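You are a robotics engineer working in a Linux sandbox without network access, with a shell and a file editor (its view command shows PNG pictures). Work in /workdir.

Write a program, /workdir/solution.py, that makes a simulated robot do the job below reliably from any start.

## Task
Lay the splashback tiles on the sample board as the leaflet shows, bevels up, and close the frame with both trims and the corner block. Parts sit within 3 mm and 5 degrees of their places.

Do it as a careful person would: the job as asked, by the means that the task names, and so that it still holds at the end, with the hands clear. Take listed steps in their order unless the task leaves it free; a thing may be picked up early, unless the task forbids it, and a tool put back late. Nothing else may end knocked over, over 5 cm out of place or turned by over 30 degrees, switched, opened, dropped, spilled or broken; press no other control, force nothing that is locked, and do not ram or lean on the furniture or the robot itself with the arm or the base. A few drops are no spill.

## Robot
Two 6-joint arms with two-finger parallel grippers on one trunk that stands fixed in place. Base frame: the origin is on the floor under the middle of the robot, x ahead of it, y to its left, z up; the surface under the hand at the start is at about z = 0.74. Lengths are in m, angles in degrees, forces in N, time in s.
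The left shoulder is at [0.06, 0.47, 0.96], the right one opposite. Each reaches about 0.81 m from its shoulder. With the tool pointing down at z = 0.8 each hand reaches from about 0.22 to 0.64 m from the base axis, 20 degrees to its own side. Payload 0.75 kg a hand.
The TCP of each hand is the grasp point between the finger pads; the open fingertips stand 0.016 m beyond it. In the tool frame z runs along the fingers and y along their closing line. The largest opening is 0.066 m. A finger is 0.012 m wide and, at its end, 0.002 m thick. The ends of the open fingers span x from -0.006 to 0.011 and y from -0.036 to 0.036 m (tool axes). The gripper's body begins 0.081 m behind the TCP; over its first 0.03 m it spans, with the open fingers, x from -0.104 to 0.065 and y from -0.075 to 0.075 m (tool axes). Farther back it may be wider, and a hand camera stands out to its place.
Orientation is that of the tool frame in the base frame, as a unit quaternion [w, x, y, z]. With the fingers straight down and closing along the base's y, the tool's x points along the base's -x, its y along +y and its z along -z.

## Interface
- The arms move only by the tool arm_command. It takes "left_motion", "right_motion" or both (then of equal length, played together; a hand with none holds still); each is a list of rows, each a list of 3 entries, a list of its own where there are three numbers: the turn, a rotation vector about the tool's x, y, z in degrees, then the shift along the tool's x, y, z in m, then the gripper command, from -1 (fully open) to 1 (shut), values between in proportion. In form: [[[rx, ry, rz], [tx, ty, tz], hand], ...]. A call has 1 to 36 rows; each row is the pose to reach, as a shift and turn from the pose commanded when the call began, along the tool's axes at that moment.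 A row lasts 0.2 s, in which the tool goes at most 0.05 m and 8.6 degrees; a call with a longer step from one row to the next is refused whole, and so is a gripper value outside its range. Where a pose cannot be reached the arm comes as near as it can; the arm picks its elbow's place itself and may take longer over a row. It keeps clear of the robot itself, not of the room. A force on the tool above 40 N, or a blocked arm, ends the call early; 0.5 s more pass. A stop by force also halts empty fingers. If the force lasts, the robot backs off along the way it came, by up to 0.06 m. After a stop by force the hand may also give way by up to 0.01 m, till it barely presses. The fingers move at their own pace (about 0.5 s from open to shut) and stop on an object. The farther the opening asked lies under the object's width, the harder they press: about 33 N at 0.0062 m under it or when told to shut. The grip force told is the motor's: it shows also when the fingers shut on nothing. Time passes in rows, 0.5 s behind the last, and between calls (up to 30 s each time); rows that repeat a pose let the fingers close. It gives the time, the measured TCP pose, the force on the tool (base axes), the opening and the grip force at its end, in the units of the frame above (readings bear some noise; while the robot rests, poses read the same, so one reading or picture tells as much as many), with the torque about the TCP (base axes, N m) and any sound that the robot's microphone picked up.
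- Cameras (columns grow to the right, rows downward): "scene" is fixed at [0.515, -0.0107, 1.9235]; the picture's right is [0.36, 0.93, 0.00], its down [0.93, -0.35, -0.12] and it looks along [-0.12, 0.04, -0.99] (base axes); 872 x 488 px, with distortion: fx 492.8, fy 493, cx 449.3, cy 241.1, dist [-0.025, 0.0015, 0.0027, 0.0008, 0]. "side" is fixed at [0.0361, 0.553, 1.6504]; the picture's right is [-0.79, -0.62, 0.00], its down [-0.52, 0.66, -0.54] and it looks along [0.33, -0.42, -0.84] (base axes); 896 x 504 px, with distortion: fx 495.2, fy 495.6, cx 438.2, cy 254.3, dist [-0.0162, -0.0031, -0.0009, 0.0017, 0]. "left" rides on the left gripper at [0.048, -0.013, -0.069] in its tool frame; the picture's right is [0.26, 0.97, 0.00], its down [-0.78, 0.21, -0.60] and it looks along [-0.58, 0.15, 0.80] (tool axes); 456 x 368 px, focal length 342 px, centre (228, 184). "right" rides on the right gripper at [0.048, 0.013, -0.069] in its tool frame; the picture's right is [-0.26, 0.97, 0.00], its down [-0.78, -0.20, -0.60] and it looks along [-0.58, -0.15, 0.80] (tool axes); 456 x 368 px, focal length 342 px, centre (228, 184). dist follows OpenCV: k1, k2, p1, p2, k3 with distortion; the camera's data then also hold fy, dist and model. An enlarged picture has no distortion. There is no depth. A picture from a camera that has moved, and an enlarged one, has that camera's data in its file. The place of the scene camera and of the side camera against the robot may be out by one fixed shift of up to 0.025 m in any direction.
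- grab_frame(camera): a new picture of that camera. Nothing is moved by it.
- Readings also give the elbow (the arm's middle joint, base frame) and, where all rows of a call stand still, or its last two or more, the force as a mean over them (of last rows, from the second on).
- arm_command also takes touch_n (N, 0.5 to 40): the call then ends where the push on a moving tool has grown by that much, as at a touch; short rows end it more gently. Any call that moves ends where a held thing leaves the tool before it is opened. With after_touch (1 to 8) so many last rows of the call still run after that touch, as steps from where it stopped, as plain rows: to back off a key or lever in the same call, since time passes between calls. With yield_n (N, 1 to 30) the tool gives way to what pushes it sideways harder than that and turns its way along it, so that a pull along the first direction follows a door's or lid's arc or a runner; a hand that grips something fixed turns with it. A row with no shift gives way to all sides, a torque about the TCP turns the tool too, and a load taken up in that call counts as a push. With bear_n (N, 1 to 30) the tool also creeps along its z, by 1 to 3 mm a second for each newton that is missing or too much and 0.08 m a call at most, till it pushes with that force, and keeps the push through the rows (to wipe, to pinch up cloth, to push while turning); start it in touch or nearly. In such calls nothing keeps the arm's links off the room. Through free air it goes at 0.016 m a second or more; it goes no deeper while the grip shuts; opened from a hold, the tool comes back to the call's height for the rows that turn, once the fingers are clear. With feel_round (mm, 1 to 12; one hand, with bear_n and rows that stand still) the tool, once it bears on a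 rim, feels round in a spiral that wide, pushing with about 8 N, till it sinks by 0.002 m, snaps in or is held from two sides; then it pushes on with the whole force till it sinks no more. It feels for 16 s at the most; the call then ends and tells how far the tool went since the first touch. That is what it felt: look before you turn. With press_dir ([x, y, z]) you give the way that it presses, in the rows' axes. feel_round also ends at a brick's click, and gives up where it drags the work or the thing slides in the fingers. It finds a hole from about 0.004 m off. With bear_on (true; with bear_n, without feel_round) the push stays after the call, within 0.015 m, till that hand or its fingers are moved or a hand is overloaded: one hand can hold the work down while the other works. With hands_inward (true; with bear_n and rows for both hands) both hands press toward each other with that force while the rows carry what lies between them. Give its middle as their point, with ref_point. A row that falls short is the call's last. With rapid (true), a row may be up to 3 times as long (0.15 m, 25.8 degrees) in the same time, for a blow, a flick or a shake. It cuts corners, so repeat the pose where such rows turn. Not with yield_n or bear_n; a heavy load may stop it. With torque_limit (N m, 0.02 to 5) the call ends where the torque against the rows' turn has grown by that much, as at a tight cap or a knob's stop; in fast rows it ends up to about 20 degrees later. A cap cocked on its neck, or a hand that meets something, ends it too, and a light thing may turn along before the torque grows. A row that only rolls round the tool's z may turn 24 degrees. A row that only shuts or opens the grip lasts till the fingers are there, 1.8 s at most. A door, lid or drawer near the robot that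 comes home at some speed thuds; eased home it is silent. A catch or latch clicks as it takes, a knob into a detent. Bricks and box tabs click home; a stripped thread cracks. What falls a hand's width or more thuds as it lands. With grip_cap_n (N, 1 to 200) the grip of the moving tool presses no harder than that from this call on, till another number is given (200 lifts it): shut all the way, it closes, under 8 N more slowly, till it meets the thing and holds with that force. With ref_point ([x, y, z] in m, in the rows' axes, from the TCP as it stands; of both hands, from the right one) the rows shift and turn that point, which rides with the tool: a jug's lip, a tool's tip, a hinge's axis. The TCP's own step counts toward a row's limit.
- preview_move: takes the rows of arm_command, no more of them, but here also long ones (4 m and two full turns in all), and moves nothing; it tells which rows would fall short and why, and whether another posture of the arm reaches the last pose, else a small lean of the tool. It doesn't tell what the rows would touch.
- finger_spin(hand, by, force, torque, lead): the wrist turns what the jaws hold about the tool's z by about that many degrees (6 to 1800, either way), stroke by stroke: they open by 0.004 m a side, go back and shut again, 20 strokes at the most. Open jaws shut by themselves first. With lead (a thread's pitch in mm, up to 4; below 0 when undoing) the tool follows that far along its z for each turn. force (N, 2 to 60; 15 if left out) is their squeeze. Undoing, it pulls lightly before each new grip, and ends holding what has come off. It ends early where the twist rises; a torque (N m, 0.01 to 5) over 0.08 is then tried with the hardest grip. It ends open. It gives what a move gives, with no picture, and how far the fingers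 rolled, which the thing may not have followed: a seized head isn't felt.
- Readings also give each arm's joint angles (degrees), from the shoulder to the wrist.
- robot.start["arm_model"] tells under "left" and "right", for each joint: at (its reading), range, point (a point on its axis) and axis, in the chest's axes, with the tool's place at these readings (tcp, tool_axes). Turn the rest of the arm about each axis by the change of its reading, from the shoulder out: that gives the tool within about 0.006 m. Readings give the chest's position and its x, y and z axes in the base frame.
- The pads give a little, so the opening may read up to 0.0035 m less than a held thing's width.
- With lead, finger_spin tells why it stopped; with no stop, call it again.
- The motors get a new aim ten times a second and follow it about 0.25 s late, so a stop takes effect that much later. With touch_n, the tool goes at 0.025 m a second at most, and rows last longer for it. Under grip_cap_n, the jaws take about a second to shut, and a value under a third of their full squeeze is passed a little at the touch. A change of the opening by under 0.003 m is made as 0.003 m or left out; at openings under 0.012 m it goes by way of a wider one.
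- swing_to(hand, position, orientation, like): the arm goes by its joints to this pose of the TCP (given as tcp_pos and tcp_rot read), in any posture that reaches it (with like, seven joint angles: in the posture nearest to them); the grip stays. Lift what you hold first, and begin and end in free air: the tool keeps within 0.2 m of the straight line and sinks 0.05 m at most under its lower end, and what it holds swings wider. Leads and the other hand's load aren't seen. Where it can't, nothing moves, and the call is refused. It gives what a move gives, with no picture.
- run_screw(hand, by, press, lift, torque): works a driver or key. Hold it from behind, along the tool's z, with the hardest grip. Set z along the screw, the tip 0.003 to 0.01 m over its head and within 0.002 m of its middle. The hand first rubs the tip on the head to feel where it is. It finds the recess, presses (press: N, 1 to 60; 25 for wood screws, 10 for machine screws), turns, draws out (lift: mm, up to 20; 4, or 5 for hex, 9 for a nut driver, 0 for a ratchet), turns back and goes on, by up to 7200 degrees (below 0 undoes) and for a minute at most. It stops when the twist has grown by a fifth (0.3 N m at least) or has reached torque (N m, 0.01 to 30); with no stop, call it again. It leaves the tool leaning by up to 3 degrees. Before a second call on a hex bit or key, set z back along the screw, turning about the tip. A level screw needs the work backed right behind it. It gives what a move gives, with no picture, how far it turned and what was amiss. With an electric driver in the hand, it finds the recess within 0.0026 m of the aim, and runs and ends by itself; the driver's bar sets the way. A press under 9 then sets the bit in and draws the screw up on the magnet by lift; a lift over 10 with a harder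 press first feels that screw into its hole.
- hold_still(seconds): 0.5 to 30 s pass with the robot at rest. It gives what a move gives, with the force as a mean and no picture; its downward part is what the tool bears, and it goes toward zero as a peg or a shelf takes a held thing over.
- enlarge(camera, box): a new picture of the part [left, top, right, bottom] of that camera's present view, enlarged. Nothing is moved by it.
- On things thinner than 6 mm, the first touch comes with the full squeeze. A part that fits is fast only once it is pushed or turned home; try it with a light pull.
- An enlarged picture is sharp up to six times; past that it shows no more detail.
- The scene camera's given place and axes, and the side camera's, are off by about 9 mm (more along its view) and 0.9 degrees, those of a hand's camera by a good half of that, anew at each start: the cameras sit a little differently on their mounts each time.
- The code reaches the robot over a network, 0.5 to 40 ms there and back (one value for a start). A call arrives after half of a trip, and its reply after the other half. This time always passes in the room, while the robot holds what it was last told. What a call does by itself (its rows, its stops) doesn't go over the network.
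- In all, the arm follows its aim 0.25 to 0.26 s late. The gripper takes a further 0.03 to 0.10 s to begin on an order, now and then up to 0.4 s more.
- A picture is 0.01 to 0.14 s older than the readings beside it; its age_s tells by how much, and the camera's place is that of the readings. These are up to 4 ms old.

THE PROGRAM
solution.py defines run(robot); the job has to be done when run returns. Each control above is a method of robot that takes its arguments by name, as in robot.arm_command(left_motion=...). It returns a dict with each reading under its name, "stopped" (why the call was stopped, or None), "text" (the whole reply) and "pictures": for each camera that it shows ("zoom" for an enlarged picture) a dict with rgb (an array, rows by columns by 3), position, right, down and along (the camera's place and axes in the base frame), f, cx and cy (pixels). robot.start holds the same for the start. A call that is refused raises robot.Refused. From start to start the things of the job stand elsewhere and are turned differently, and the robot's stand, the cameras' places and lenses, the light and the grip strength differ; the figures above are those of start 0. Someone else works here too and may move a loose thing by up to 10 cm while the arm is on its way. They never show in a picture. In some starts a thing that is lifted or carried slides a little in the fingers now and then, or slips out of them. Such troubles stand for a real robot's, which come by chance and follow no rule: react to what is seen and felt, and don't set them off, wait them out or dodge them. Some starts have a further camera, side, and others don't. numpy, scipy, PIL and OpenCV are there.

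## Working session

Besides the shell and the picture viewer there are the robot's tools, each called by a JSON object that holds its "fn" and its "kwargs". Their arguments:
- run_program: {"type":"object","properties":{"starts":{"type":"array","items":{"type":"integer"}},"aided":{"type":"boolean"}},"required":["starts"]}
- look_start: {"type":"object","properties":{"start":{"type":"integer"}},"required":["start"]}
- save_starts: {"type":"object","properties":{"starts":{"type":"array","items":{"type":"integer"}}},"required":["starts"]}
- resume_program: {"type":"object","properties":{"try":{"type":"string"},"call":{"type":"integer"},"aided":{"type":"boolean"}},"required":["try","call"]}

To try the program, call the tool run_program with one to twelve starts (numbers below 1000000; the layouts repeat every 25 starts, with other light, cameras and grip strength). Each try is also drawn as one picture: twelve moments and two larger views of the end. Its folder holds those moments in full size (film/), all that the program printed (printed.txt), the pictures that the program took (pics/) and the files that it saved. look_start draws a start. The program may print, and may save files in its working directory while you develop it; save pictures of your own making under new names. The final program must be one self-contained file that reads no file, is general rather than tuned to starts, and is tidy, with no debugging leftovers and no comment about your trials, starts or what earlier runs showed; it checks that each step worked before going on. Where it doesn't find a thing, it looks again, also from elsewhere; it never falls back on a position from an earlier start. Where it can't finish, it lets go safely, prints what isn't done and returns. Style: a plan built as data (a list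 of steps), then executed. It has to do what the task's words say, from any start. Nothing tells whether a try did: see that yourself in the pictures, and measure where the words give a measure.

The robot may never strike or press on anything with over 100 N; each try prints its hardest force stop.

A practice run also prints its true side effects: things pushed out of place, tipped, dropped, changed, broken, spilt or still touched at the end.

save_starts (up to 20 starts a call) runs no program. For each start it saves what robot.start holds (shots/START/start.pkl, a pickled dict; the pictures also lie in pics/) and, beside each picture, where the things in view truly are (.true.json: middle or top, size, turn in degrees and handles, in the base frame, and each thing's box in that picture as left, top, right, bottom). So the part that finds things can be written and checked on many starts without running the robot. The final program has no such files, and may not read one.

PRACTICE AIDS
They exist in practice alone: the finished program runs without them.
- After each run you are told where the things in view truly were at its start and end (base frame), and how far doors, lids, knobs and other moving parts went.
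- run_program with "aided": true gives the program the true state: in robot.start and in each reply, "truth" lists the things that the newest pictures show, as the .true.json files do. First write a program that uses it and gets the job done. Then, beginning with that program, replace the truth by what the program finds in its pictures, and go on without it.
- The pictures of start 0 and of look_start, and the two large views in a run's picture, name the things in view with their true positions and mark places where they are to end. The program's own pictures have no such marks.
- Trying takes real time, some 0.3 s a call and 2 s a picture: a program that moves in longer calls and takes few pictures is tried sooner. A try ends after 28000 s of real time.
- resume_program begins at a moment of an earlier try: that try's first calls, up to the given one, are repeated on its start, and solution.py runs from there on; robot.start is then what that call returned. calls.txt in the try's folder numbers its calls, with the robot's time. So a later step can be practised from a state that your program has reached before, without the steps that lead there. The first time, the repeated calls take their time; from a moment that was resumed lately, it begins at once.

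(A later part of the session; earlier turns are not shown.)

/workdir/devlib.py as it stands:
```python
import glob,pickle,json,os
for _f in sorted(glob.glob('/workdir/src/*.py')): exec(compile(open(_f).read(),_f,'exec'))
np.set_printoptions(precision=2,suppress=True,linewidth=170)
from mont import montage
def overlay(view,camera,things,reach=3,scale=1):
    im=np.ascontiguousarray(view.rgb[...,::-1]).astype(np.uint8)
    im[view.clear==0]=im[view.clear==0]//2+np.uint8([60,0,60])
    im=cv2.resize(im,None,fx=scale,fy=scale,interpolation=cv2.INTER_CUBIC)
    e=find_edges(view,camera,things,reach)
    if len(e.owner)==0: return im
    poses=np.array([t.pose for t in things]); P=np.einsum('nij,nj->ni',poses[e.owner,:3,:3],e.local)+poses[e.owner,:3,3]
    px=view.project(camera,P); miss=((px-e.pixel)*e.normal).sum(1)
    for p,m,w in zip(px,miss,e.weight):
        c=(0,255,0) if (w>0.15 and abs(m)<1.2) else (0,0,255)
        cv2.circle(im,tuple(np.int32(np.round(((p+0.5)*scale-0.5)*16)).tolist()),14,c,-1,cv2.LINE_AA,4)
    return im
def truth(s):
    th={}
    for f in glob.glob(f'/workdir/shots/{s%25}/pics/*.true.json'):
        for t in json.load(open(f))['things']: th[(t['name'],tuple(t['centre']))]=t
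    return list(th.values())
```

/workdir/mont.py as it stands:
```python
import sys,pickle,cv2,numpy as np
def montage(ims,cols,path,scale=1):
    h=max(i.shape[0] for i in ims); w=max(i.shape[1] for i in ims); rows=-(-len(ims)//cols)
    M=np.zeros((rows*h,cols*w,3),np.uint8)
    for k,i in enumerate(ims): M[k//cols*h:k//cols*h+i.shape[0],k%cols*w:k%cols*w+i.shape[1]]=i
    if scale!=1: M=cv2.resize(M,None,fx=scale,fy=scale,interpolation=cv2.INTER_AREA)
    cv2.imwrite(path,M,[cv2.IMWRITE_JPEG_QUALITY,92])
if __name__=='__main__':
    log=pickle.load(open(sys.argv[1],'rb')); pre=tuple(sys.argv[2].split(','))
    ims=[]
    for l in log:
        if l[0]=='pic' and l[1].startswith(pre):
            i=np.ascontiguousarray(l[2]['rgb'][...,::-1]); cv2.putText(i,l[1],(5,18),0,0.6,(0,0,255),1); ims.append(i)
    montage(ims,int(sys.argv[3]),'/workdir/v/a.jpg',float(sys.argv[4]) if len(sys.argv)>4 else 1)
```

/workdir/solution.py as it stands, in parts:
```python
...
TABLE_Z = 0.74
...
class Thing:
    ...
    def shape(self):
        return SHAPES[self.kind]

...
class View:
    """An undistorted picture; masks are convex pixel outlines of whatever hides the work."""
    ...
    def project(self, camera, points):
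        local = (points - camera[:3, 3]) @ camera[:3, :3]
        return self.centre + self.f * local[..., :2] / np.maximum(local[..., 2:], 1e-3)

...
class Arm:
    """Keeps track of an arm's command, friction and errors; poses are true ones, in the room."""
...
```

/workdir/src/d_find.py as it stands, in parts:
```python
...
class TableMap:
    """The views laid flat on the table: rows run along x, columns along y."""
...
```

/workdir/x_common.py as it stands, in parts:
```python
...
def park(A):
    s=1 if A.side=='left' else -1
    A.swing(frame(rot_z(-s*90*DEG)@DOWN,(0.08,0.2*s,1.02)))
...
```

```bash
cd /workdir && cat e4.py | head -60; python3 -c "
from devlib import *
log=pickle.load(open('runs/006_start12/log.pkl','rb'))
for l in log:
    if l[0]=='pic' and l[1][0]!='h': print(l[1],l[2]['rgb'].shape,{k:(np.round(v,3) if not isinstance(v,str) else v) for k,v in l[2].items() if k!='rgb'})
for s in range(25):
    st=pickle.load(open(f'shots/{s}/start.pkl','rb')); c=st['pictures']['scene']; print(s,list(st['pictures']),c['rgb'].shape,round(c['f']),np.round(c['position'],2),np.round(c['along'],2),np.round(c['right'],2))
"; head -20 runs/006_start12/calls.txt | cut -c1-220
```

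```text
def run(robot):
    log=[]; L=Arm(robot,'left',log); R=Arm(robot,'right',log)
    np.set_printoptions(precision=2,suppress=True,linewidth=170)
    PL,PR=tool([0.08,0.2,1.02],-90),tool([0.08,-0.2,1.02],90)
    L.swing(PL); R.swing(PR)
    A=R; side='right'
    P=tool([0.55,-0.1,0.86],40,25,40); A.swing(P); q0=ik(side,P)
    def goq(q,n=1):
        qa=ik(side,A.cmd); A.rows([fk(side,qa+(q-qa)*i/n) for i in range(1,n+1)])
        log.append(('pic','h',{k:v for k,v in robot.grab_frame(camera=side)['pictures'][side].items() if k!='rgb'},A.last))
    for sg in (-1,1):
        goq(q0-sg*np.radians(4),5); goq(q0,5)
        for k in range(1,22):
            goq(q0-sg*np.radians(0.15*k))
    pickle.dump(log,open('log.pkl','wb'))
scene (488, 872, 3) {'position': array([ 0.73, -0.06,  1.86]), 'right': array([0.39, 0.92, 0.  ]), 'down': array([ 0.88, -0.37, -0.31]), 'along': array([-0.29,  0.12, -0.95]), 'f': np.float64(509.5), 'cx': np.float64(449.3), 'cy': np.float64(241.1), 'fy': np.float64(509.7), 'dist': array([-0.03,  0.  ,  0.  ,  0.  ,  0.  ]), 'model': 'radial', 'age_s': np.float64(0.044)}
board (487, 872, 3) {'position': array([ 0.73, -0.06,  1.86]), 'right': array([0.39, 0.92, 0.  ]), 'down': array([ 0.88, -0.37, -0.31]), 'along': array([-0.29,  0.12, -0.95]), 'f': np.float64(1549.8), 'cx': np.float64(501.1), 'cy': np.float64(180.3), 'age_s': np.float64(0.037)}
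z0 (487, 872, 3) {'position': array([ 0.73, -0.06,  1.86]), 'right': array([0.39, 0.92, 0.  ]), 'down': array([ 0.88, -0.37, -0.31]), 'along': array([-0.29,  0.12, -0.95]), 'f': np.float64(1548.2), 'cx': np.float64(127.9), 'cy': np.float64(460.3), 'age_s': np.float64(0.031)}
z1 (487, 872, 3) {'position': array([ 0.73, -0.06,  1.86]), 'right': array([0.39, 0.92, 0.  ]), 'down': array([ 0.88, -0.37, -0.31]), 'along': array([-0.29,  0.12, -0.95]), 'f': np.float64(1371.8), 'cx': np.float64(36.0), 'cy': np.float64(196.3), 'age_s': np.float64(0.024)}
z2 (487, 872, 3) {'position': array([ 0.73, -0.06,  1.86]), 'right': array([0.39, 0.92, 0.  ]), 'down': array([ 0.88, -0.37, -0.31]), 'along': array([-0.29,  0.12, -0.95]), 'f': np.float64(1323.1), 'cx': np.float64(921.4), 'cy': np.float64(135.1), 'age_s': np.float64(0.05)}
z3 (487, 872, 3) {'position': array([ 0.73, -0.06,  1.86]), 'right': array([0.39, 0.92, 0.  ]), 'down': array([ 0.88, -0.37, -0.31]), 'along': array([-0.29,  0.12, -0.95]), 'f': np.float64(1187.8), 'cx': np.float64(797.1), 'cy': np.float64(-92.9), 'age_s': np.float64(0.043)}
z4 (487, 872, 3) {'position': array([ 0.73, -0.06,  1.86]), 'right': array([0.39, 0.92, 0.  ]), 'down': array([ 0.88, -0.37, -0.31]), 'along': array([-0.29,  0.12, -0.95]), 'f': np.float64(1463.4), 'cx': np.float64(562.7), 'cy': np.float64(335.5), 'age_s': np.float64(0.037)}
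c0 (487, 872, 3) {'position': array([ 0.73, -0.06,  1.86]), 'right': array([0.39, 0.92, 0.  ]), 'down': array([ 0.88, -0.37, -0.31]), 'along': array([-0.29,  0.12, -0.95]), 'f': np.float64(5635.7), 'cx': np.float64(1475.1), 'cy': np.float64(190.3), 'age_s': np.float64(0.03)}
c1 (487, 872, 3) {'position': array([ 0.73, -0.06,  1.86]), 'right': array([0.39, 0.92, 0.  ]), 'down': array([ 0.88, -0.37, -0.31]), 'along': array([-0.29,  0.12, -0.95]), 'f': np.float64(5166.0), 'cx': np.float64(1113.7), 'cy': np.float64(-535.8), 'age_s': np.float64(0.046)}
c2 (487, 872, 3) {'position': array([ 0.73, -0.06,  1.86]), 'right': array([0.39, 0.92, 0.  ]), 'down': array([ 0.88, -0.37, -0.31]), 'along': array([-0.29,  0.12, -0.95]), 'f': np.float64(6044.9), 'cx': np.float64(220.1), 'cy': np.float64(701.5), 'age_s': np.float64(0.039)}
0 ['scene', 'right', 'left', 'side'] (488, 872, 3) 493 [ 0.52 -0.01  1.92] [-0.12  0.04 -0.99] [0.36 0.93 0.  ]
1 ['scene', 'right', 'left', 'side'] (488, 872, 3) 651 [ 0.18 -0.07  1.86] [ 0.28  0.08 -0.96] [ 0.29 -0.96  0.  ]
2 ['scene', 'right', 'left', 'side'] (488, 872, 3) 447 [ 0.08 -0.26  1.85] [ 0.31  0.25 -0.92] [ 0.62 -0.78  0.  ]
3 ['scene', 'right', 'left', 'side'] (488, 872, 3) 374 [ 0.21 -0.28  1.87] [ 0.16  0.21 -0.96] [ 0.8 -0.6  0. ]
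4 ['scene', 'right', 'left', 'side'] (488, 872, 3) 490 [0.8  0.11 1.85] [-0.32 -0.16 -0.93] [-0.45  0.89  0.  ]
5 ['scene', 'right', 'left', 'side'] (488, 872, 3) 390 [ 0.14 -0.37  1.86] [ 0.17  0.3  -0.94] [ 0.87 -0.5   0.  ]
6 ['scene', 'right', 'left', 'side'] (488, 872, 3) 515 [ 0.23 -0.11  1.9 ] [ 0.29  0.21 -0.93] [ 0.59 -0.81  0.  ]
7 ['scene', 'right', 'left', 'side'] (488, 872, 3) 652 [0.29 0.14 1.85] [ 0.24 -0.05 -0.97] [-0.19 -0.98  0.  ]
8 ['scene', 'right', 'left', 'side'] (488, 872, 3) 652 [0.21 0.04 1.93] [ 0.24  0.02 -0.97] [ 0.09 -1.    0.  ]
9 ['scene', 'right', 'left', 'side'] (488, 872, 3) 416 [0.28 0.07 1.88] [ 0.14 -0.08 -0.99] [-0.49 -0.87  0.  ]
10 ['scene', 'right', 'left', 'side'] (488, 872, 3) 652 [0.27 0.1  1.9 ] [ 0.29  0.   -0.96] [ 0. -1.  0.]
11 ['scene', 'right', 'left', 'side'] (488, 872, 3) 612 [ 0.2  -0.03  1.93] [ 0.21  0.02 -0.98] [ 0.12 -0.99  0.  ]
12 ['scene', 'right', 'left', 'side'] (488, 872, 3) 510 [ 0.73 -0.06  1.86] [-0.29  0.12 -0.95] [0.39 0.92 0.  ]
13 ['scene', 'right', 'left', 'side'] (488, 872, 3) 383 [ 0.51 -0.03  1.94] [-0.04  0.14 -0.99] [0.96 0.3  0.  ]
14 ['scene', 'right', 'left', 'side'] (488, 872, 3) 479 [ 0.17 -0.22  1.9 ] [ 0.22  0.23 -0.95] [ 0.72 -0.69  0.  ]
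15 ['scene', 'right', 'left', 'side'] (488, 872, 3) 520 [ 0.22 -0.14  1.89] [ 0.23  0.16 -0.96] [ 0.57 -0.82  0.  ]
16 ['scene', 'right', 'left', 'side'] (488, 872, 3) 506 [ 0.19 -0.25  1.88] [ 0.29  0.13 -0.95] [ 0.42 -0.91  0.  ]
17 ['scene', 'right', 'left', 'side'] (488, 872, 3) 481 [ 0.14 -0.3   1.89] [ 0.24  0.27 -0.93] [ 0.76 -0.65  0.  ]
18 ['scene', 'right', 'left', 'side'] (488, 872, 3) 413 [ 0.48 -0.16  1.89] [-0.09  0.12 -0.99] [0.81 0.59 0.  ]
19 ['scene', 'right', 'left', 'side'] (488, 872, 3) 434 [ 0.63 -0.13  1.93] [-0.06  0.1  -0.99] [0.85 0.53 0.  ]
20 ['scene', 'right', 'left', 'side'] (488, 872, 3) 460 [ 0.11 -0.11  1.88] [ 0.31  0.3  -0.9 ] [ 0.7  -0.71  0.  ]
21 ['scene', 'right', 'left', 'side'] (488, 872, 3) 488 [ 0.21 -0.13  1.87] [ 0.23  0.18 -0.96] [ 0.63 -0.78  0.  ]
22 ['scene', 'right', 'left', 'side'] (488, 872, 3) 652 [0.75 0.04 1.88] [-0.24 -0.04 -0.97] [-0.16  0.99  0.  ]
23 ['scene', 'right', 'left', 'side'] (488, 872, 3) 609 [0.53 0.05 1.91] [-0.03 -0.01 -1.  ] [ 0.    1.   -0.01]
24 ['scene', 'right', 'left', 'side'] (488, 872, 3) 534 [0.48 0.05 1.94] [-0.07 -0.03 -1.  ] [-0.4   0.91  0.  ]
1 1.7 s swing_to
2 3.6 s swing_to
3 3.7 s grab_frame
4 3.7 s enlarge
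5 3.8 s enlarge
6 3.9 s enlarge
7 3.9 s enlarge
8 4.0 s enlarge
9 4.0 s enlarge
10 4.1 s enlarge
11 4.1 s enlarge
12 4.2 s enlarge
13 5.8 s swing_to
14 7.2 s arm_command
15 7.2 s grab_frame
16 8.8 s arm_command
17 8.8 s grab_frame
18 10.4 s arm_command
19 10.4 s grab_frame
20 12.0 s arm_command
```

```bash
cd /workdir && cat > x3.py <<'EOF'
def scene_pics(robot, low, high, focus=1500):
    whole = View(robot.start["pictures"]["scene"])
    size = np.array(whole.clear.shape[::-1])
    box = size * whole.f / focus
    grid = np.array([(x, y, TABLE_Z) for x in np.linspace(low[0], high[0], 30) for y in np.linspace(low[1], high[1], 50)])
    pixels = whole.project(whole.given, grid)
    pixels = np.clip(pixels[((pixels > -10) & (pixels < size + 10)).all(1)], 0, size)
    first, last = pixels.min(0), pixels.max(0) - box
    counts = np.ceil(np.maximum(last - first, 0) / (0.9 * box)).astype(int) + 1
    out = []
    for corner in itertools.product(*(np.linspace(a, b, n) if n > 1 else [(a + b) / 2] for a, b, n in zip(first, last, counts))):
        corner = np.clip(corner, 0, size - box)
        if (np.abs(pixels - corner - box / 2) < 0.45 * box).all(1).any():
            out.append(robot.enlarge(camera="scene", box=[int(v) for v in (*corner, *(corner + box))])["pictures"]["zoom"])
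    return out
def run(robot):
    L,R=Arm(robot,'left'),Arm(robot,'right'); park(L); park(R)
    pics=scene_pics(robot,(0.19,-0.66),(0.9,0.66))
    pickle.dump(pics,open('zooms.pkl','wb'))
EOF
cat src/*.py x_common.py x3.py > solution.py
```

```text
(no output)
```

{"fn": "run_program", "kwargs": {"starts": [0,1,2,3,4,5,6,7,8,9,10,11]}}

```text
start 0: the program ran to its end; ended at 4 s after 11 calls; force stops 0; side effects: none; picture: runs/011_start0/film.png
truly, at the start (base frame, m): black tile middle [0.401, 0.487, 0.745], turned 167.0 degrees; black tile middle [0.432, 0.247, 0.745], turned 84.0 degrees; black tile middle [0.524, -0.291, 0.745], turned -160.0 degrees; grey half tile middle [0.411, -0.275, 0.745], turned -2.0 degrees; grey tile middle [0.325, 0.184, 0.745], turned -112.0 degrees; grey tile middle [0.535, 0.343, 0.745], turned -84.0 degrees; grey half tile middle [0.418, -0.362, 0.745], turned -116.0 degrees; black tile middle [0.649, 0.209, 0.745], turned 28.0 degrees; green tile middle [0.415, -0.502, 0.745], turned -83.0 degrees; black tile middle [0.635, 0.335, 0.745], turned 125.0 degrees; grey half tile middle [0.336, -0.31, 0.745], turned -144.0 degrees; grey tile middle [0.428, 0.36, 0.745], turned 3.0 degrees; grey tile middle [0.541, 0.201, 0.745], turned -99.0 degrees; grey half tile middle [0.677, -0.339, 0.745], turned -143.0 degrees; short oak trim middle [0.61, -0.38, 0.747], turned -90.0 degrees; long oak trim middle [0.308, -0.065, 0.747], turned -89.0 degrees
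truly, at the end (base frame, m): black tile middle [0.401, 0.487, 0.745], turned 167.0 degrees; black tile middle [0.432, 0.247, 0.745], turned 84.0 degrees; black tile middle [0.524, -0.291, 0.745], turned -160.0 degrees; grey half tile middle [0.411, -0.275, 0.745], turned -2.0 degrees; grey tile middle [0.325, 0.184, 0.745], turned -112.0 degrees; grey tile middle [0.535, 0.343, 0.745], turned -84.0 degrees; grey half tile middle [0.418, -0.362, 0.745], turned -116.0 degrees; black tile middle [0.649, 0.209, 0.745], turned 28.0 degrees; green tile middle [0.415, -0.502, 0.745], turned -83.0 degrees; black tile middle [0.635, 0.335, 0.745], turned 125.0 degrees; grey half tile middle [0.336, -0.31, 0.745], turned -144.0 degrees; grey tile middle [0.428, 0.36, 0.745], turned 3.0 degrees; grey tile middle [0.541, 0.201, 0.745], turned -99.0 degrees; grey half tile middle [0.677, -0.339, 0.745], turned -143.0 degrees; short oak trim middle [0.61, -0.38, 0.747], turned -90.0 degrees; long oak trim middle [0.308, -0.065, 0.747], turned -89.0 degrees

start 1: the program ran to its end; ended at 3 s after 11 calls; force stops 0; side effects: none; picture: runs/011_start1/film.png
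truly, at the start (base frame, m): black tile middle [0.339, 0.401, 0.745], turned -48.0 degrees; black tile middle [0.44, 0.215, 0.745], turned -89.0 degrees; black tile middle [0.364, -0.449, 0.745], turned 139.0 degrees; grey half tile middle [0.666, -0.305, 0.745], turned -71.0 degrees; grey tile middle [0.353, 0.216, 0.745], turned -108.0 degrees; grey tile middle [0.514, 0.363, 0.745], turned -85.0 degrees; grey half tile middle [0.509, -0.355, 0.745], turned -20.0 degrees; black tile middle [0.733, 0.282, 0.745], turned -78.0 degrees; green tile middle [0.525, -0.52, 0.745], turned 110.0 degrees; black tile middle [0.628, 0.353, 0.745], turned 18.0 degrees; grey half tile middle [0.488, -0.257, 0.745], turned -82.0 degrees; grey tile middle [0.431, 0.367, 0.745], turned -91.0 degrees; grey tile middle [0.544, 0.206, 0.745], turned -17.0 degrees; grey half tile middle [0.741, -0.407, 0.745], turned 144.0 degrees; short oak trim middle [0.6, -0.393, 0.747], turned -91.0 degrees; long oak trim middle [0.368, -0.163, 0.747], turned -76.0 degrees
truly, at the end (base frame, m): black tile middle [0.339, 0.401, 0.745], turned -48.0 degrees; black tile middle [0.44, 0.215, 0.745], turned -89.0 degrees; black tile middle [0.364, -0.449, 0.745], turned 139.0 degrees; grey half tile middle [0.666, -0.305, 0.745], turned -71.0 degrees; grey tile middle [0.353, 0.216, 0.745], turned -108.0 degrees; grey tile middle [0.514, 0.363, 0.745], turned -85.0 degrees; grey half tile middle [0.509, -0.355, 0.745], turned -20.0 degrees; black tile middle [0.733, 0.282, 0.745], turned -78.0 degrees; green tile middle [0.525, -0.52, 0.745], turned 110.0 degrees; black tile middle [0.628, 0.353, 0.745], turned 18.0 degrees; grey half tile middle [0.488, -0.257, 0.745], turned -82.0 degrees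; grey tile middle [0.431, 0.367, 0.745], turned -91.0 degrees; grey tile middle [0.544, 0.206, 0.745], turned -17.0 degrees; grey half tile middle [0.741, -0.407, 0.745], turned 144.0 degrees; short oak trim middle [0.6, -0.393, 0.747], turned -91.0 degrees; long oak trim middle [0.368, -0.163, 0.747], turned -76.0 degrees

start 2: the program ran to its end; ended at 4 s after 14 calls; force stops 0; side effects: none; picture: runs/011_start2/film.png
truly, at the start (base frame, m): black tile middle [0.357, 0.377, 0.745], turned -129.0 degrees; black tile middle [0.446, 0.136, 0.745], turned -84.0 degrees; black tile middle [0.336, -0.359, 0.745], turned 106.0 degrees; grey half tile middle [0.581, -0.395, 0.745], turned -9.0 degrees; grey tile middle [0.344, 0.119, 0.745], turned -95.0 degrees; grey tile middle [0.543, 0.317, 0.745], turned -90.0 degrees; grey half tile middle [0.715, -0.423, 0.745], turned -109.0 degrees; black tile middle [0.681, 0.152, 0.745], turned 129.0 degrees; green tile middle [0.377, -0.503, 0.745], turned -82.0 degrees; black tile middle [0.735, 0.311, 0.745], turned -172.0 degrees; grey half tile middle [0.422, -0.353, 0.745], turned -164.0 degrees; grey tile middle [0.459, 0.294, 0.745], turned -92.0 degrees; grey tile middle [0.558, 0.124, 0.745], turned -59.0 degrees; grey half tile middle [0.477, -0.43, 0.745], turned -83.0 degrees; short oak trim middle [0.428, -0.607, 0.747], turned -177.0 degrees; long oak trim middle [0.33, -0.128, 0.747], turned 96.0 degrees
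truly, at the end (base frame, m): black tile middle [0.357, 0.377, 0.745], turned -129.0 degrees; black tile middle [0.446, 0.136, 0.745], turned -84.0 degrees; black tile middle [0.336, -0.359, 0.745], turned 106.0 degrees; grey half tile middle [0.581, -0.395, 0.745], turned -9.0 degrees; grey tile middle [0.344, 0.119, 0.745], turned -95.0 degrees; grey tile middle [0.543, 0.317, 0.745], turned -90.0 degrees; grey half tile middle [0.715, -0.423, 0.745], turned -109.0 degrees; black tile middle [0.681, 0.152, 0.745], turned 129.0 degrees; green tile middle [0.377, -0.503, 0.745], turned -82.0 degrees; black tile middle [0.735, 0.311, 0.745], turned -172.0 degrees; grey half tile middle [0.422, -0.353, 0.745], turned -164.0 degrees; grey tile middle [0.459, 0.294, 0.745], turned -92.0 degrees; grey tile middle [0.558, 0.124, 0.745], turned -59.0 degrees; grey half tile middle [0.477, -0.43, 0.745], turned -83.0 degrees; short oak trim middle [0.428, -0.607, 0.747], turned -177.0 degrees; long oak trim middle [0.33, -0.128, 0.747], turned 96.0 degrees

start 3: the program ran to its end; ended at 4 s after 14 calls; force stops 0; side effects: none; picture: runs/011_start3/film.png
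truly, at the start (base frame, m): black tile middle [0.384, 0.435, 0.745], turned 125.0 degrees; black tile middle [0.729, 0.391, 0.745], turned -85.0 degrees; black tile middle [0.406, -0.299, 0.745], turned -143.0 degrees; grey half tile middle [0.396, -0.506, 0.745], turned -25.0 degrees; grey tile middle [0.396, 0.285, 0.745], turned -84.0 degrees; grey tile middle [0.497, 0.199, 0.745], turned -60.0 degrees; grey half tile middle [0.596, -0.344, 0.745], turned 11.0 degrees; black tile middle [0.68, 0.244, 0.745], turned -38.0 degrees; green tile middle [0.5, -0.547, 0.745], turned 25.0 degrees; black tile middle [0.617, 0.401, 0.745], turned 115.0 degrees; grey half tile middle [0.481, -0.405, 0.745], turned 97.0 degrees; grey tile middle [0.501, 0.339, 0.745], turned -100.0 degrees; grey tile middle [0.497, 0.438, 0.745], turned 2.0 degrees; grey half tile middle [0.58, -0.435, 0.745], turned 50.0 degrees; short oak trim middle [0.72, -0.406, 0.747], turned 50.0 degrees; long oak trim middle [0.387, -0.058, 0.747], turned -85.0 degrees
truly, at the end (base frame, m): black tile middle [0.384, 0.435, 0.745], turned 125.0 degrees; black tile middle [0.729, 0.391, 0.745], turned -85.0 degrees; black tile middle [0.406, -0.299, 0.745], turned -143.0 degrees; grey half tile middle [0.396, -0.506, 0.745], turned -25.0 degrees; grey tile middle [0.396, 0.285, 0.745], turned -84.0 degrees; grey tile middle [0.497, 0.199, 0.745], turned -60.0 degrees; grey half tile middle [0.596, -0.344, 0.745], turned 11.0 degrees; black tile middle [0.68, 0.244, 0.745], turned -38.0 degrees; green tile middle [0.5, -0.547, 0.745], turned 25.0 degrees; black tile middle [0.617, 0.401, 0.745], turned 115.0 degrees; grey half tile middle [0.481, -0.405, 0.745], turned 97.0 degrees; grey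 tile middle [0.501, 0.339, 0.745], turned -100.0 degrees; grey tile middle [0.497, 0.438, 0.745], turned 2.0 degrees; grey half tile middle [0.58, -0.435, 0.745], turned 50.0 degrees; short oak trim middle [0.72, -0.406, 0.747], turned 50.0 degrees; long oak trim middle [0.387, -0.058, 0.747], turned -85.0 degrees

start 4: the program ran to its end; ended at 4 s after 11 calls; force stops 0; side effects: none; picture: runs/011_start4/film.png
truly, at the start (base frame, m): black tile middle [0.612, 0.344, 0.745], turned -67.0 degrees; black tile middle [0.414, 0.066, 0.745], turned 88.0 degrees; black tile middle [0.469, -0.488, 0.745], turned 94.0 degrees; grey half tile middle [0.392, -0.394, 0.745], turned 26.0 degrees; grey tile middle [0.401, 0.184, 0.745], turned 23.0 degrees; grey tile middle [0.727, 0.237, 0.745], turned 160.0 degrees; grey half tile middle [0.68, -0.333, 0.745], turned -116.0 degrees; black tile middle [0.612, 0.091, 0.745], turned -80.0 degrees; green tile middle [0.44, -0.586, 0.745], turned -5.0 degrees; black tile middle [0.424, 0.349, 0.745], turned -174.0 degrees; grey half tile middle [0.594, -0.544, 0.745], turned -133.0 degrees; grey tile middle [0.387, 0.273, 0.745], turned -175.0 degrees; grey tile middle [0.53, 0.16, 0.745], turned -96.0 degrees; grey half tile middle [0.759, -0.549, 0.745], turned 14.0 degrees; short oak trim middle [0.621, -0.416, 0.747], turned -13.0 degrees; long oak trim middle [0.355, -0.112, 0.747], turned -93.0 degrees
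truly, at the end (base frame, m): black tile middle [0.612, 0.344, 0.745], turned -67.0 degrees; black tile middle [0.414, 0.066, 0.745], turned 88.0 degrees; black tile middle [0.469, -0.488, 0.745], turned 94.0 degrees; grey half tile middle [0.392, -0.394, 0.745], turned 26.0 degrees; grey tile middle [0.401, 0.184, 0.745], turned 23.0 degrees; grey tile middle [0.727, 0.237, 0.745], turned 160.0 degrees; grey half tile middle [0.68, -0.333, 0.745], turned -116.0 degrees; black tile middle [0.612, 0.091, 0.745], turned -80.0 degrees; green tile middle [0.44, -0.586, 0.745], turned -5.0 degrees; black tile middle [0.424, 0.349, 0.745], turned -174.0 degrees; grey half tile middle [0.594, -0.544, 0.745], turned -133.0 degrees; grey tile middle [0.387, 0.273, 0.745], turned -175.0 degrees; grey tile middle [0.53, 0.16, 0.745], turned -96.0 degrees; grey half tile middle [0.759, -0.549, 0.745], turned 14.0 degrees; short oak trim middle [0.621, -0.416, 0.747], turned -13.0 degrees; long oak trim middle [0.355, -0.112, 0.747], turned -93.0 degrees

start 5: the program ran to its end; ended at 3 s after 10 calls; force stops 0; side effects: none; picture: runs/011_start5/film.png
truly, at the start (base frame, m): black tile middle [0.302, 0.31, 0.745], turned -3.0 degrees; black tile middle [0.38, 0.182, 0.745], turned -87.0 degrees; black tile middle [0.391, -0.38, 0.745], turned 80.0 degrees; grey half tile middle [0.378, -0.275, 0.745], turned 143.0 degrees; grey tile middle [0.285, 0.185, 0.745], turned 117.0 degrees; grey tile middle [0.452, 0.378, 0.745], turned -91.0 degrees; grey half tile middle [0.639, -0.275, 0.745], turned 169.0 degrees; black tile middle [0.576, 0.26, 0.745], turned -170.0 degrees; green tile middle [0.278, -0.575, 0.745], turned 69.0 degrees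; black tile middle [0.602, 0.406, 0.745], turned 95.0 degrees; grey half tile middle [0.381, -0.497, 0.745], turned -154.0 degrees; grey tile middle [0.315, 0.456, 0.745], turned 162.0 degrees; grey tile middle [0.461, 0.23, 0.745], turned -98.0 degrees; grey half tile middle [0.516, -0.492, 0.745], turned 24.0 degrees; short oak trim middle [0.56, -0.372, 0.747], turned 178.0 degrees; long oak trim middle [0.272, -0.102, 0.747], turned -95.0 degrees
truly, at the end (base frame, m): black tile middle [0.302, 0.31, 0.745], turned -3.0 degrees; black tile middle [0.38, 0.182, 0.745], turned -87.0 degrees; black tile middle [0.391, -0.38, 0.745], turned 80.0 degrees; grey half tile middle [0.378, -0.275, 0.745], turned 143.0 degrees; grey tile middle [0.285, 0.185, 0.745], turned 117.0 degrees; grey tile middle [0.452, 0.378, 0.745], turned -91.0 degrees; grey half tile middle [0.639, -0.275, 0.745], turned 169.0 degrees; black tile middle [0.576, 0.26, 0.745], turned -170.0 degrees; green tile middle [0.278, -0.575, 0.745], turned 69.0 degrees; black tile middle [0.602, 0.406, 0.745], turned 95.0 degrees; grey half tile middle [0.381, -0.497, 0.745], turned -154.0 degrees; grey tile middle [0.315, 0.456, 0.745], turned 162.0 degrees; grey tile middle [0.461, 0.23, 0.745], turned -98.0 degrees; grey half tile middle [0.516, -0.492, 0.745], turned 24.0 degrees; short oak trim middle [0.56, -0.372, 0.747], turned 178.0 degrees; long oak trim middle [0.272, -0.102, 0.747], turned -95.0 degrees

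start 6: the program ran to its end; ended at 4 s after 11 calls; force stops 0; side effects: none; picture: runs/011_start6/film.png
truly, at the start (base frame, m): black tile middle [0.397, 0.467, 0.745], turned -79.0 degrees; black tile middle [0.498, 0.273, 0.745], turned -92.0 degrees; black tile middle [0.395, -0.232, 0.745], turned -81.0 degrees; grey half tile middle [0.475, -0.248, 0.745], turned -92.0 degrees; grey tile middle [0.405, 0.283, 0.745], turned 178.0 degrees; grey tile middle [0.575, 0.4, 0.745], turned -88.0 degrees; grey half tile middle [0.486, -0.419, 0.745], turned 99.0 degrees; black tile middle [0.728, 0.326, 0.745], turned -119.0 degrees; green tile middle [0.577, -0.351, 0.745], turned 66.0 degrees; black tile middle [0.77, 0.456, 0.745], turned 106.0 degrees; grey half tile middle [0.585, -0.542, 0.745], turned 167.0 degrees; grey tile middle [0.501, 0.531, 0.745], turned 41.0 degrees; grey tile middle [0.612, 0.234, 0.745], turned 84.0 degrees; grey half tile middle [0.547, -0.224, 0.745], turned -12.0 degrees; short oak trim middle [0.774, -0.335, 0.747], turned 154.0 degrees; long oak trim middle [0.374, 0.06, 0.747], turned -103.0 degrees
truly, at the end (base frame, m): black tile middle [0.397, 0.467, 0.745], turned -79.0 degrees; black tile middle [0.498, 0.273, 0.745], turned -92.0 degrees; black tile middle [0.395, -0.232, 0.745], turned -81.0 degrees; grey half tile middle [0.475, -0.248, 0.745], turned -92.0 degrees; grey tile middle [0.405, 0.283, 0.745], turned 178.0 degrees; grey tile middle [0.575, 0.4, 0.745], turned -88.0 degrees; grey half tile middle [0.486, -0.419, 0.745], turned 99.0 degrees; black tile middle [0.728, 0.326, 0.745], turned -119.0 degrees; green tile middle [0.577, -0.351, 0.745], turned 66.0 degrees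; black tile middle [0.77, 0.456, 0.745], turned 106.0 degrees; grey half tile middle [0.585, -0.542, 0.745], turned 167.0 degrees; grey tile middle [0.501, 0.531, 0.745], turned 41.0 degrees; grey tile middle [0.612, 0.234, 0.745], turned 84.0 degrees; grey half tile middle [0.547, -0.224, 0.745], turned -12.0 degrees; short oak trim middle [0.774, -0.335, 0.747], turned 154.0 degrees; long oak trim middle [0.374, 0.06, 0.747], turned -103.0 degrees

start 7: the program ran to its end; ended at 4 s after 11 calls; force stops 0; side effects: none; picture: runs/011_start7/film.png
truly, at the start (base frame, m): black tile middle [0.407, 0.447, 0.745], turned -76.0 degrees; black tile middle [0.771, 0.378, 0.745], turned 162.0 degrees; black tile middle [0.496, -0.404, 0.745], turned -148.0 degrees; grey half tile middle [0.447, -0.212, 0.745], turned -71.0 degrees; grey tile middle [0.41, 0.306, 0.745], turned -95.0 degrees; grey tile middle [0.558, 0.434, 0.745], turned -85.0 degrees; grey half tile middle [0.729, -0.365, 0.745], turned -97.0 degrees; black tile middle [0.656, 0.335, 0.745], turned -88.0 degrees; green tile middle [0.383, -0.37, 0.745], turned 98.0 degrees; black tile middle [0.666, 0.481, 0.745], turned 104.0 degrees; grey half tile middle [0.402, -0.114, 0.745], turned -178.0 degrees; grey tile middle [0.49, 0.45, 0.745], turned -90.0 degrees; grey tile middle [0.56, 0.297, 0.745], turned -63.0 degrees; grey half tile middle [0.404, 0.005, 0.745], turned -176.0 degrees; short oak trim middle [0.608, -0.235, 0.747], turned 161.0 degrees; long oak trim middle [0.345, 0.052, 0.747], turned 91.0 degrees
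truly, at the end (base frame, m): black tile middle [0.407, 0.447, 0.745], turned -76.0 degrees; black tile middle [0.771, 0.378, 0.745], turned 162.0 degrees; black tile middle [0.496, -0.404, 0.745], turned -148.0 degrees; grey half tile middle [0.447, -0.212, 0.745], turned -71.0 degrees; grey tile middle [0.41, 0.306, 0.745], turned -95.0 degrees; grey tile middle [0.558, 0.434, 0.745], turned -85.0 degrees; grey half tile middle [0.729, -0.365, 0.745], turned -97.0 degrees; black tile middle [0.656, 0.335, 0.745], turned -88.0 degrees; green tile middle [0.383, -0.37, 0.745], turned 98.0 degrees; black tile middle [0.666, 0.481, 0.745], turned 104.0 degrees; grey half tile middle [0.402, -0.114, 0.745], turned -178.0 degrees; grey tile middle [0.49, 0.45, 0.745], turned -90.0 degrees; grey tile middle [0.56, 0.297, 0.745], turned -63.0 degrees; grey half tile middle [0.404, 0.005, 0.745], turned -176.0 degrees; short oak trim middle [0.608, -0.235, 0.747], turned 161.0 degrees; long oak trim middle [0.345, 0.052, 0.747], turned 91.0 degrees

start 8: the program ran to its end; ended at 4 s after 11 calls; force stops 0; side effects: none; picture: runs/011_start8/film.png
truly, at the start (base frame, m): black tile middle [0.34, 0.468, 0.745], turned -83.0 degrees; black tile middle [0.44, 0.218, 0.745], turned 70.0 degrees; black tile middle [0.352, -0.283, 0.745], turned -179.0 degrees; grey half tile middle [0.53, -0.297, 0.745], turned -120.0 degrees; grey tile middle [0.345, 0.244, 0.745], turned -75.0 degrees; grey tile middle [0.714, 0.324, 0.745], turned 64.0 degrees; grey half tile middle [0.699, -0.469, 0.745], turned -79.0 degrees; black tile middle [0.607, 0.212, 0.745], turned 104.0 degrees; green tile middle [0.338, -0.415, 0.745], turned -54.0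 degrees; black tile middle [0.588, 0.345, 0.745], turned 60.0 degrees; grey half tile middle [0.47, -0.408, 0.745], turned 22.0 degrees; grey tile middle [0.466, 0.401, 0.745], turned 42.0 degrees; grey tile middle [0.525, 0.215, 0.745], turned -88.0 degrees; grey half tile middle [0.67, -0.293, 0.745], turned -114.0 degrees; short oak trim middle [0.658, -0.384, 0.747], turned -17.0 degrees; long oak trim middle [0.351, -0.026, 0.747], turned -94.0 degrees
truly, at the end (base frame, m): black tile middle [0.34, 0.468, 0.745], turned -83.0 degrees; black tile middle [0.44, 0.218, 0.745], turned 70.0 degrees; black tile middle [0.352, -0.283, 0.745], turned -179.0 degrees; grey half tile middle [0.53, -0.297, 0.745], turned -120.0 degrees; grey tile middle [0.345, 0.244, 0.745], turned -75.0 degrees; grey tile middle [0.714, 0.324, 0.745], turned 64.0 degrees; grey half tile middle [0.699, -0.469, 0.745], turned -79.0 degrees; black tile middle [0.607, 0.212, 0.745], turned 104.0 degrees; green tile middle [0.338, -0.415, 0.745], turned -54.0 degrees; black tile middle [0.588, 0.345, 0.745], turned 60.0 degrees; grey half tile middle [0.47, -0.408, 0.745], turned 22.0 degrees; grey tile middle [0.466, 0.401, 0.745], turned 42.0 degrees; grey tile middle [0.525, 0.215, 0.745], turned -88.0 degrees; grey half tile middle [0.67, -0.293, 0.745], turned -114.0 degrees; short oak trim middle [0.658, -0.384, 0.747], turned -17.0 degrees; long oak trim middle [0.351, -0.026, 0.747], turned -94.0 degrees

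start 9: the program ran to its end; ended at 4 s after 14 calls; force stops 0; side effects: none; picture: runs/011_start9/film.png
truly, at the start (base frame, m): black tile middle [0.411, 0.408, 0.745], turned -98.0 degrees; black tile middle [0.503, 0.258, 0.745], turned -87.0 degrees; black tile middle [0.438, -0.249, 0.745], turned -93.0 degrees; grey half tile middle [0.397, -0.368, 0.745], turned 140.0 degrees; grey tile middle [0.424, 0.253, 0.745], turned -88.0 degrees; grey tile middle [0.597, 0.413, 0.745], turned 120.0 degrees; grey half tile middle [0.701, -0.302, 0.745], turned -164.0 degrees; black tile middle [0.672, 0.223, 0.745], turned -30.0 degrees; green tile middle [0.482, -0.425, 0.745], turned -95.0 degrees; black tile middle [0.715, 0.342, 0.745], turned -2.0 degrees; grey half tile middle [0.603, -0.318, 0.745], turned -170.0 degrees; grey tile middle [0.495, 0.432, 0.745], turned -97.0 degrees; grey tile middle [0.576, 0.289, 0.745], turned -90.0 degrees; grey half tile middle [0.515, -0.3, 0.745], turned -151.0 degrees; short oak trim middle [0.767, -0.382, 0.747], turned 173.0 degrees; long oak trim middle [0.39, -0.033, 0.747], turned -99.0 degrees
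truly, at the end (base frame, m): black tile middle [0.411, 0.408, 0.745], turned -98.0 degrees; black tile middle [0.503, 0.258, 0.745], turned -87.0 degrees; black tile middle [0.438, -0.249, 0.745], turned -93.0 degrees; grey half tile middle [0.397, -0.368, 0.745], turned 140.0 degrees; grey tile middle [0.424, 0.253, 0.745], turned -88.0 degrees; grey tile middle [0.597, 0.413, 0.745], turned 120.0 degrees; grey half tile middle [0.701, -0.302, 0.745], turned -164.0 degrees; black tile middle [0.672, 0.223, 0.745], turned -30.0 degrees; green tile middle [0.482, -0.425, 0.745], turned -95.0 degrees; black tile middle [0.715, 0.342, 0.745], turned -2.0 degrees; grey half tile middle [0.603, -0.318, 0.745], turned -170.0 degrees; grey tile middle [0.495, 0.432, 0.745], turned -97.0 degrees; grey tile middle [0.576, 0.289, 0.745], turned -90.0 degrees; grey half tile middle [0.515, -0.3, 0.745], turned -151.0 degrees; short oak trim middle [0.767, -0.382, 0.747], turned 173.0 degrees; long oak trim middle [0.39, -0.033, 0.747], turned -99.0 degrees

start 10: the program ran to its end; ended at 4 s after 8 calls; force stops 0; side effects: none; picture: runs/011_start10/film.png
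truly, at the start (base frame, m): black tile middle [0.417, 0.518, 0.745], turned 44.0 degrees; black tile middle [0.5, 0.271, 0.745], turned -91.0 degrees; black tile middle [0.391, -0.285, 0.745], turned 161.0 degrees; grey half tile middle [0.5, -0.235, 0.745], turned -138.0 degrees; grey tile middle [0.401, 0.285, 0.745], turned 27.0 degrees; grey tile middle [0.579, 0.406, 0.745], turned -117.0 degrees; grey half tile middle [0.645, -0.45, 0.745], turned -145.0 degrees; black tile middle [0.749, 0.321, 0.745], turned -111.0 degrees; green tile middle [0.628, -0.203, 0.745], turned -2.0 degrees; black tile middle [0.77, 0.456, 0.745], turned 167.0 degrees; grey half tile middle [0.522, -0.39, 0.745], turned 52.0 degrees; grey tile middle [0.49, 0.4, 0.745], turned -90.0 degrees; grey tile middle [0.597, 0.236, 0.745], turned -98.0 degrees; grey half tile middle [0.581, -0.281, 0.745], turned 143.0 degrees; short oak trim middle [0.73, -0.312, 0.747], turned 154.0 degrees; long oak trim middle [0.394, 0.071, 0.747], turned -80.0 degrees
truly, at the end (base frame, m): black tile middle [0.417, 0.518, 0.745], turned 44.0 degrees; black tile middle [0.5, 0.271, 0.745], turned -91.0 degrees; black tile middle [0.391, -0.285, 0.745], turned 161.0 degrees; grey half tile middle [0.5, -0.235, 0.745], turned -138.0 degrees; grey tile middle [0.401, 0.285, 0.745], turned 27.0 degrees; grey tile middle [0.579, 0.406, 0.745], turned -117.0 degrees; grey half tile middle [0.645, -0.45, 0.745], turned -145.0 degrees; black tile middle [0.749, 0.321, 0.745], turned -111.0 degrees; green tile middle [0.628, -0.203, 0.745], turned -2.0 degrees; black tile middle [0.77, 0.456, 0.745], turned 167.0 degrees; grey half tile middle [0.522, -0.39, 0.745], turned 52.0 degrees; grey tile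 middle [0.49, 0.4, 0.745], turned -90.0 degrees; grey tile middle [0.597, 0.236, 0.745], turned -98.0 degrees; grey half tile middle [0.581, -0.281, 0.745], turned 143.0 degrees; short oak trim middle [0.73, -0.312, 0.747], turned 154.0 degrees; long oak trim middle [0.394, 0.071, 0.747], turned -80.0 degrees

start 11: the program ran to its end; ended at 3 s after 11 calls; force stops 0; side effects: none; picture: runs/011_start11/film.png
truly, at the start (base frame, m): black tile middle [0.324, 0.346, 0.745], turned -92.0 degrees; black tile middle [0.446, 0.218, 0.745], turned -93.0 degrees; black tile middle [0.356, -0.276, 0.745], turned -106.0 degrees; grey half tile middle [0.486, -0.345, 0.745], turned -80.0 degrees; grey tile middle [0.336, 0.209, 0.745], turned -123.0 degrees; grey tile middle [0.529, 0.432, 0.745], turned -110.0 degrees; grey half tile middle [0.74, -0.348, 0.745], turned -158.0 degrees; black tile middle [0.689, 0.293, 0.745], turned -177.0 degrees; green tile middle [0.388, -0.409, 0.745], turned 60.0 degrees; black tile middle [0.644, 0.459, 0.745], turned -136.0 degrees; grey half tile middle [0.625, -0.291, 0.745], turned 46.0 degrees; grey tile middle [0.446, 0.37, 0.745], turned -90.0 degrees; grey tile middle [0.595, 0.186, 0.745], turned -95.0 degrees; grey half tile middle [0.63, -0.371, 0.745], turned 87.0 degrees; short oak trim middle [0.541, -0.551, 0.747], turned -31.0 degrees; long oak trim middle [0.356, -0.038, 0.747], turned -85.0 degrees
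truly, at the end (base frame, m): black tile middle [0.324, 0.346, 0.745], turned -92.0 degrees; black tile middle [0.446, 0.218, 0.745], turned -93.0 degrees; black tile middle [0.356, -0.276, 0.745], turned -106.0 degrees; grey half tile middle [0.486, -0.345, 0.745], turned -80.0 degrees; grey tile middle [0.336, 0.209, 0.745], turned -123.0 degrees; grey tile middle [0.529, 0.432, 0.745], turned -110.0 degrees; grey half tile middle [0.74, -0.348, 0.745], turned -158.0 degrees; black tile middle [0.689, 0.293, 0.745], turned -177.0 degrees; green tile middle [0.388, -0.409, 0.745], turned 60.0 degrees; black tile middle [0.644, 0.459, 0.745], turned -136.0 degrees; grey half tile middle [0.625, -0.291, 0.745], turned 46.0 degrees; grey tile middle [0.446, 0.37, 0.745], turned -90.0 degrees; grey tile middle [0.595, 0.186, 0.745], turned -95.0 degrees; grey half tile middle [0.63, -0.371, 0.745], turned 87.0 degrees; short oak trim middle [0.541, -0.551, 0.747], turned -31.0 degrees; long oak trim middle [0.356, -0.038, 0.747], turned -85.0 degrees
```

```bash
cd /workdir
cat > t18.py <<'EOF'
from devlib import *
ims=[]
for s in range(12):
    V=[View(p) for p in pickle.load(open(f'runs/011_start{s}/zooms.pkl','rb'))]
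    m=TableMap(V,V[0].given,(0.14,-0.75),(1.05,0.75))
    i=np.ascontiguousarray(m.rgb[::-1,::-1,::-1]).astype(np.uint8); cv2.putText(i,str(s),(5,18),0,0.6,(0,0,255),1); ims.append(i)
montage(ims,3,'v/a.jpg',0.8)
EOF
python3 t18.py
```

```text
(no output)
```

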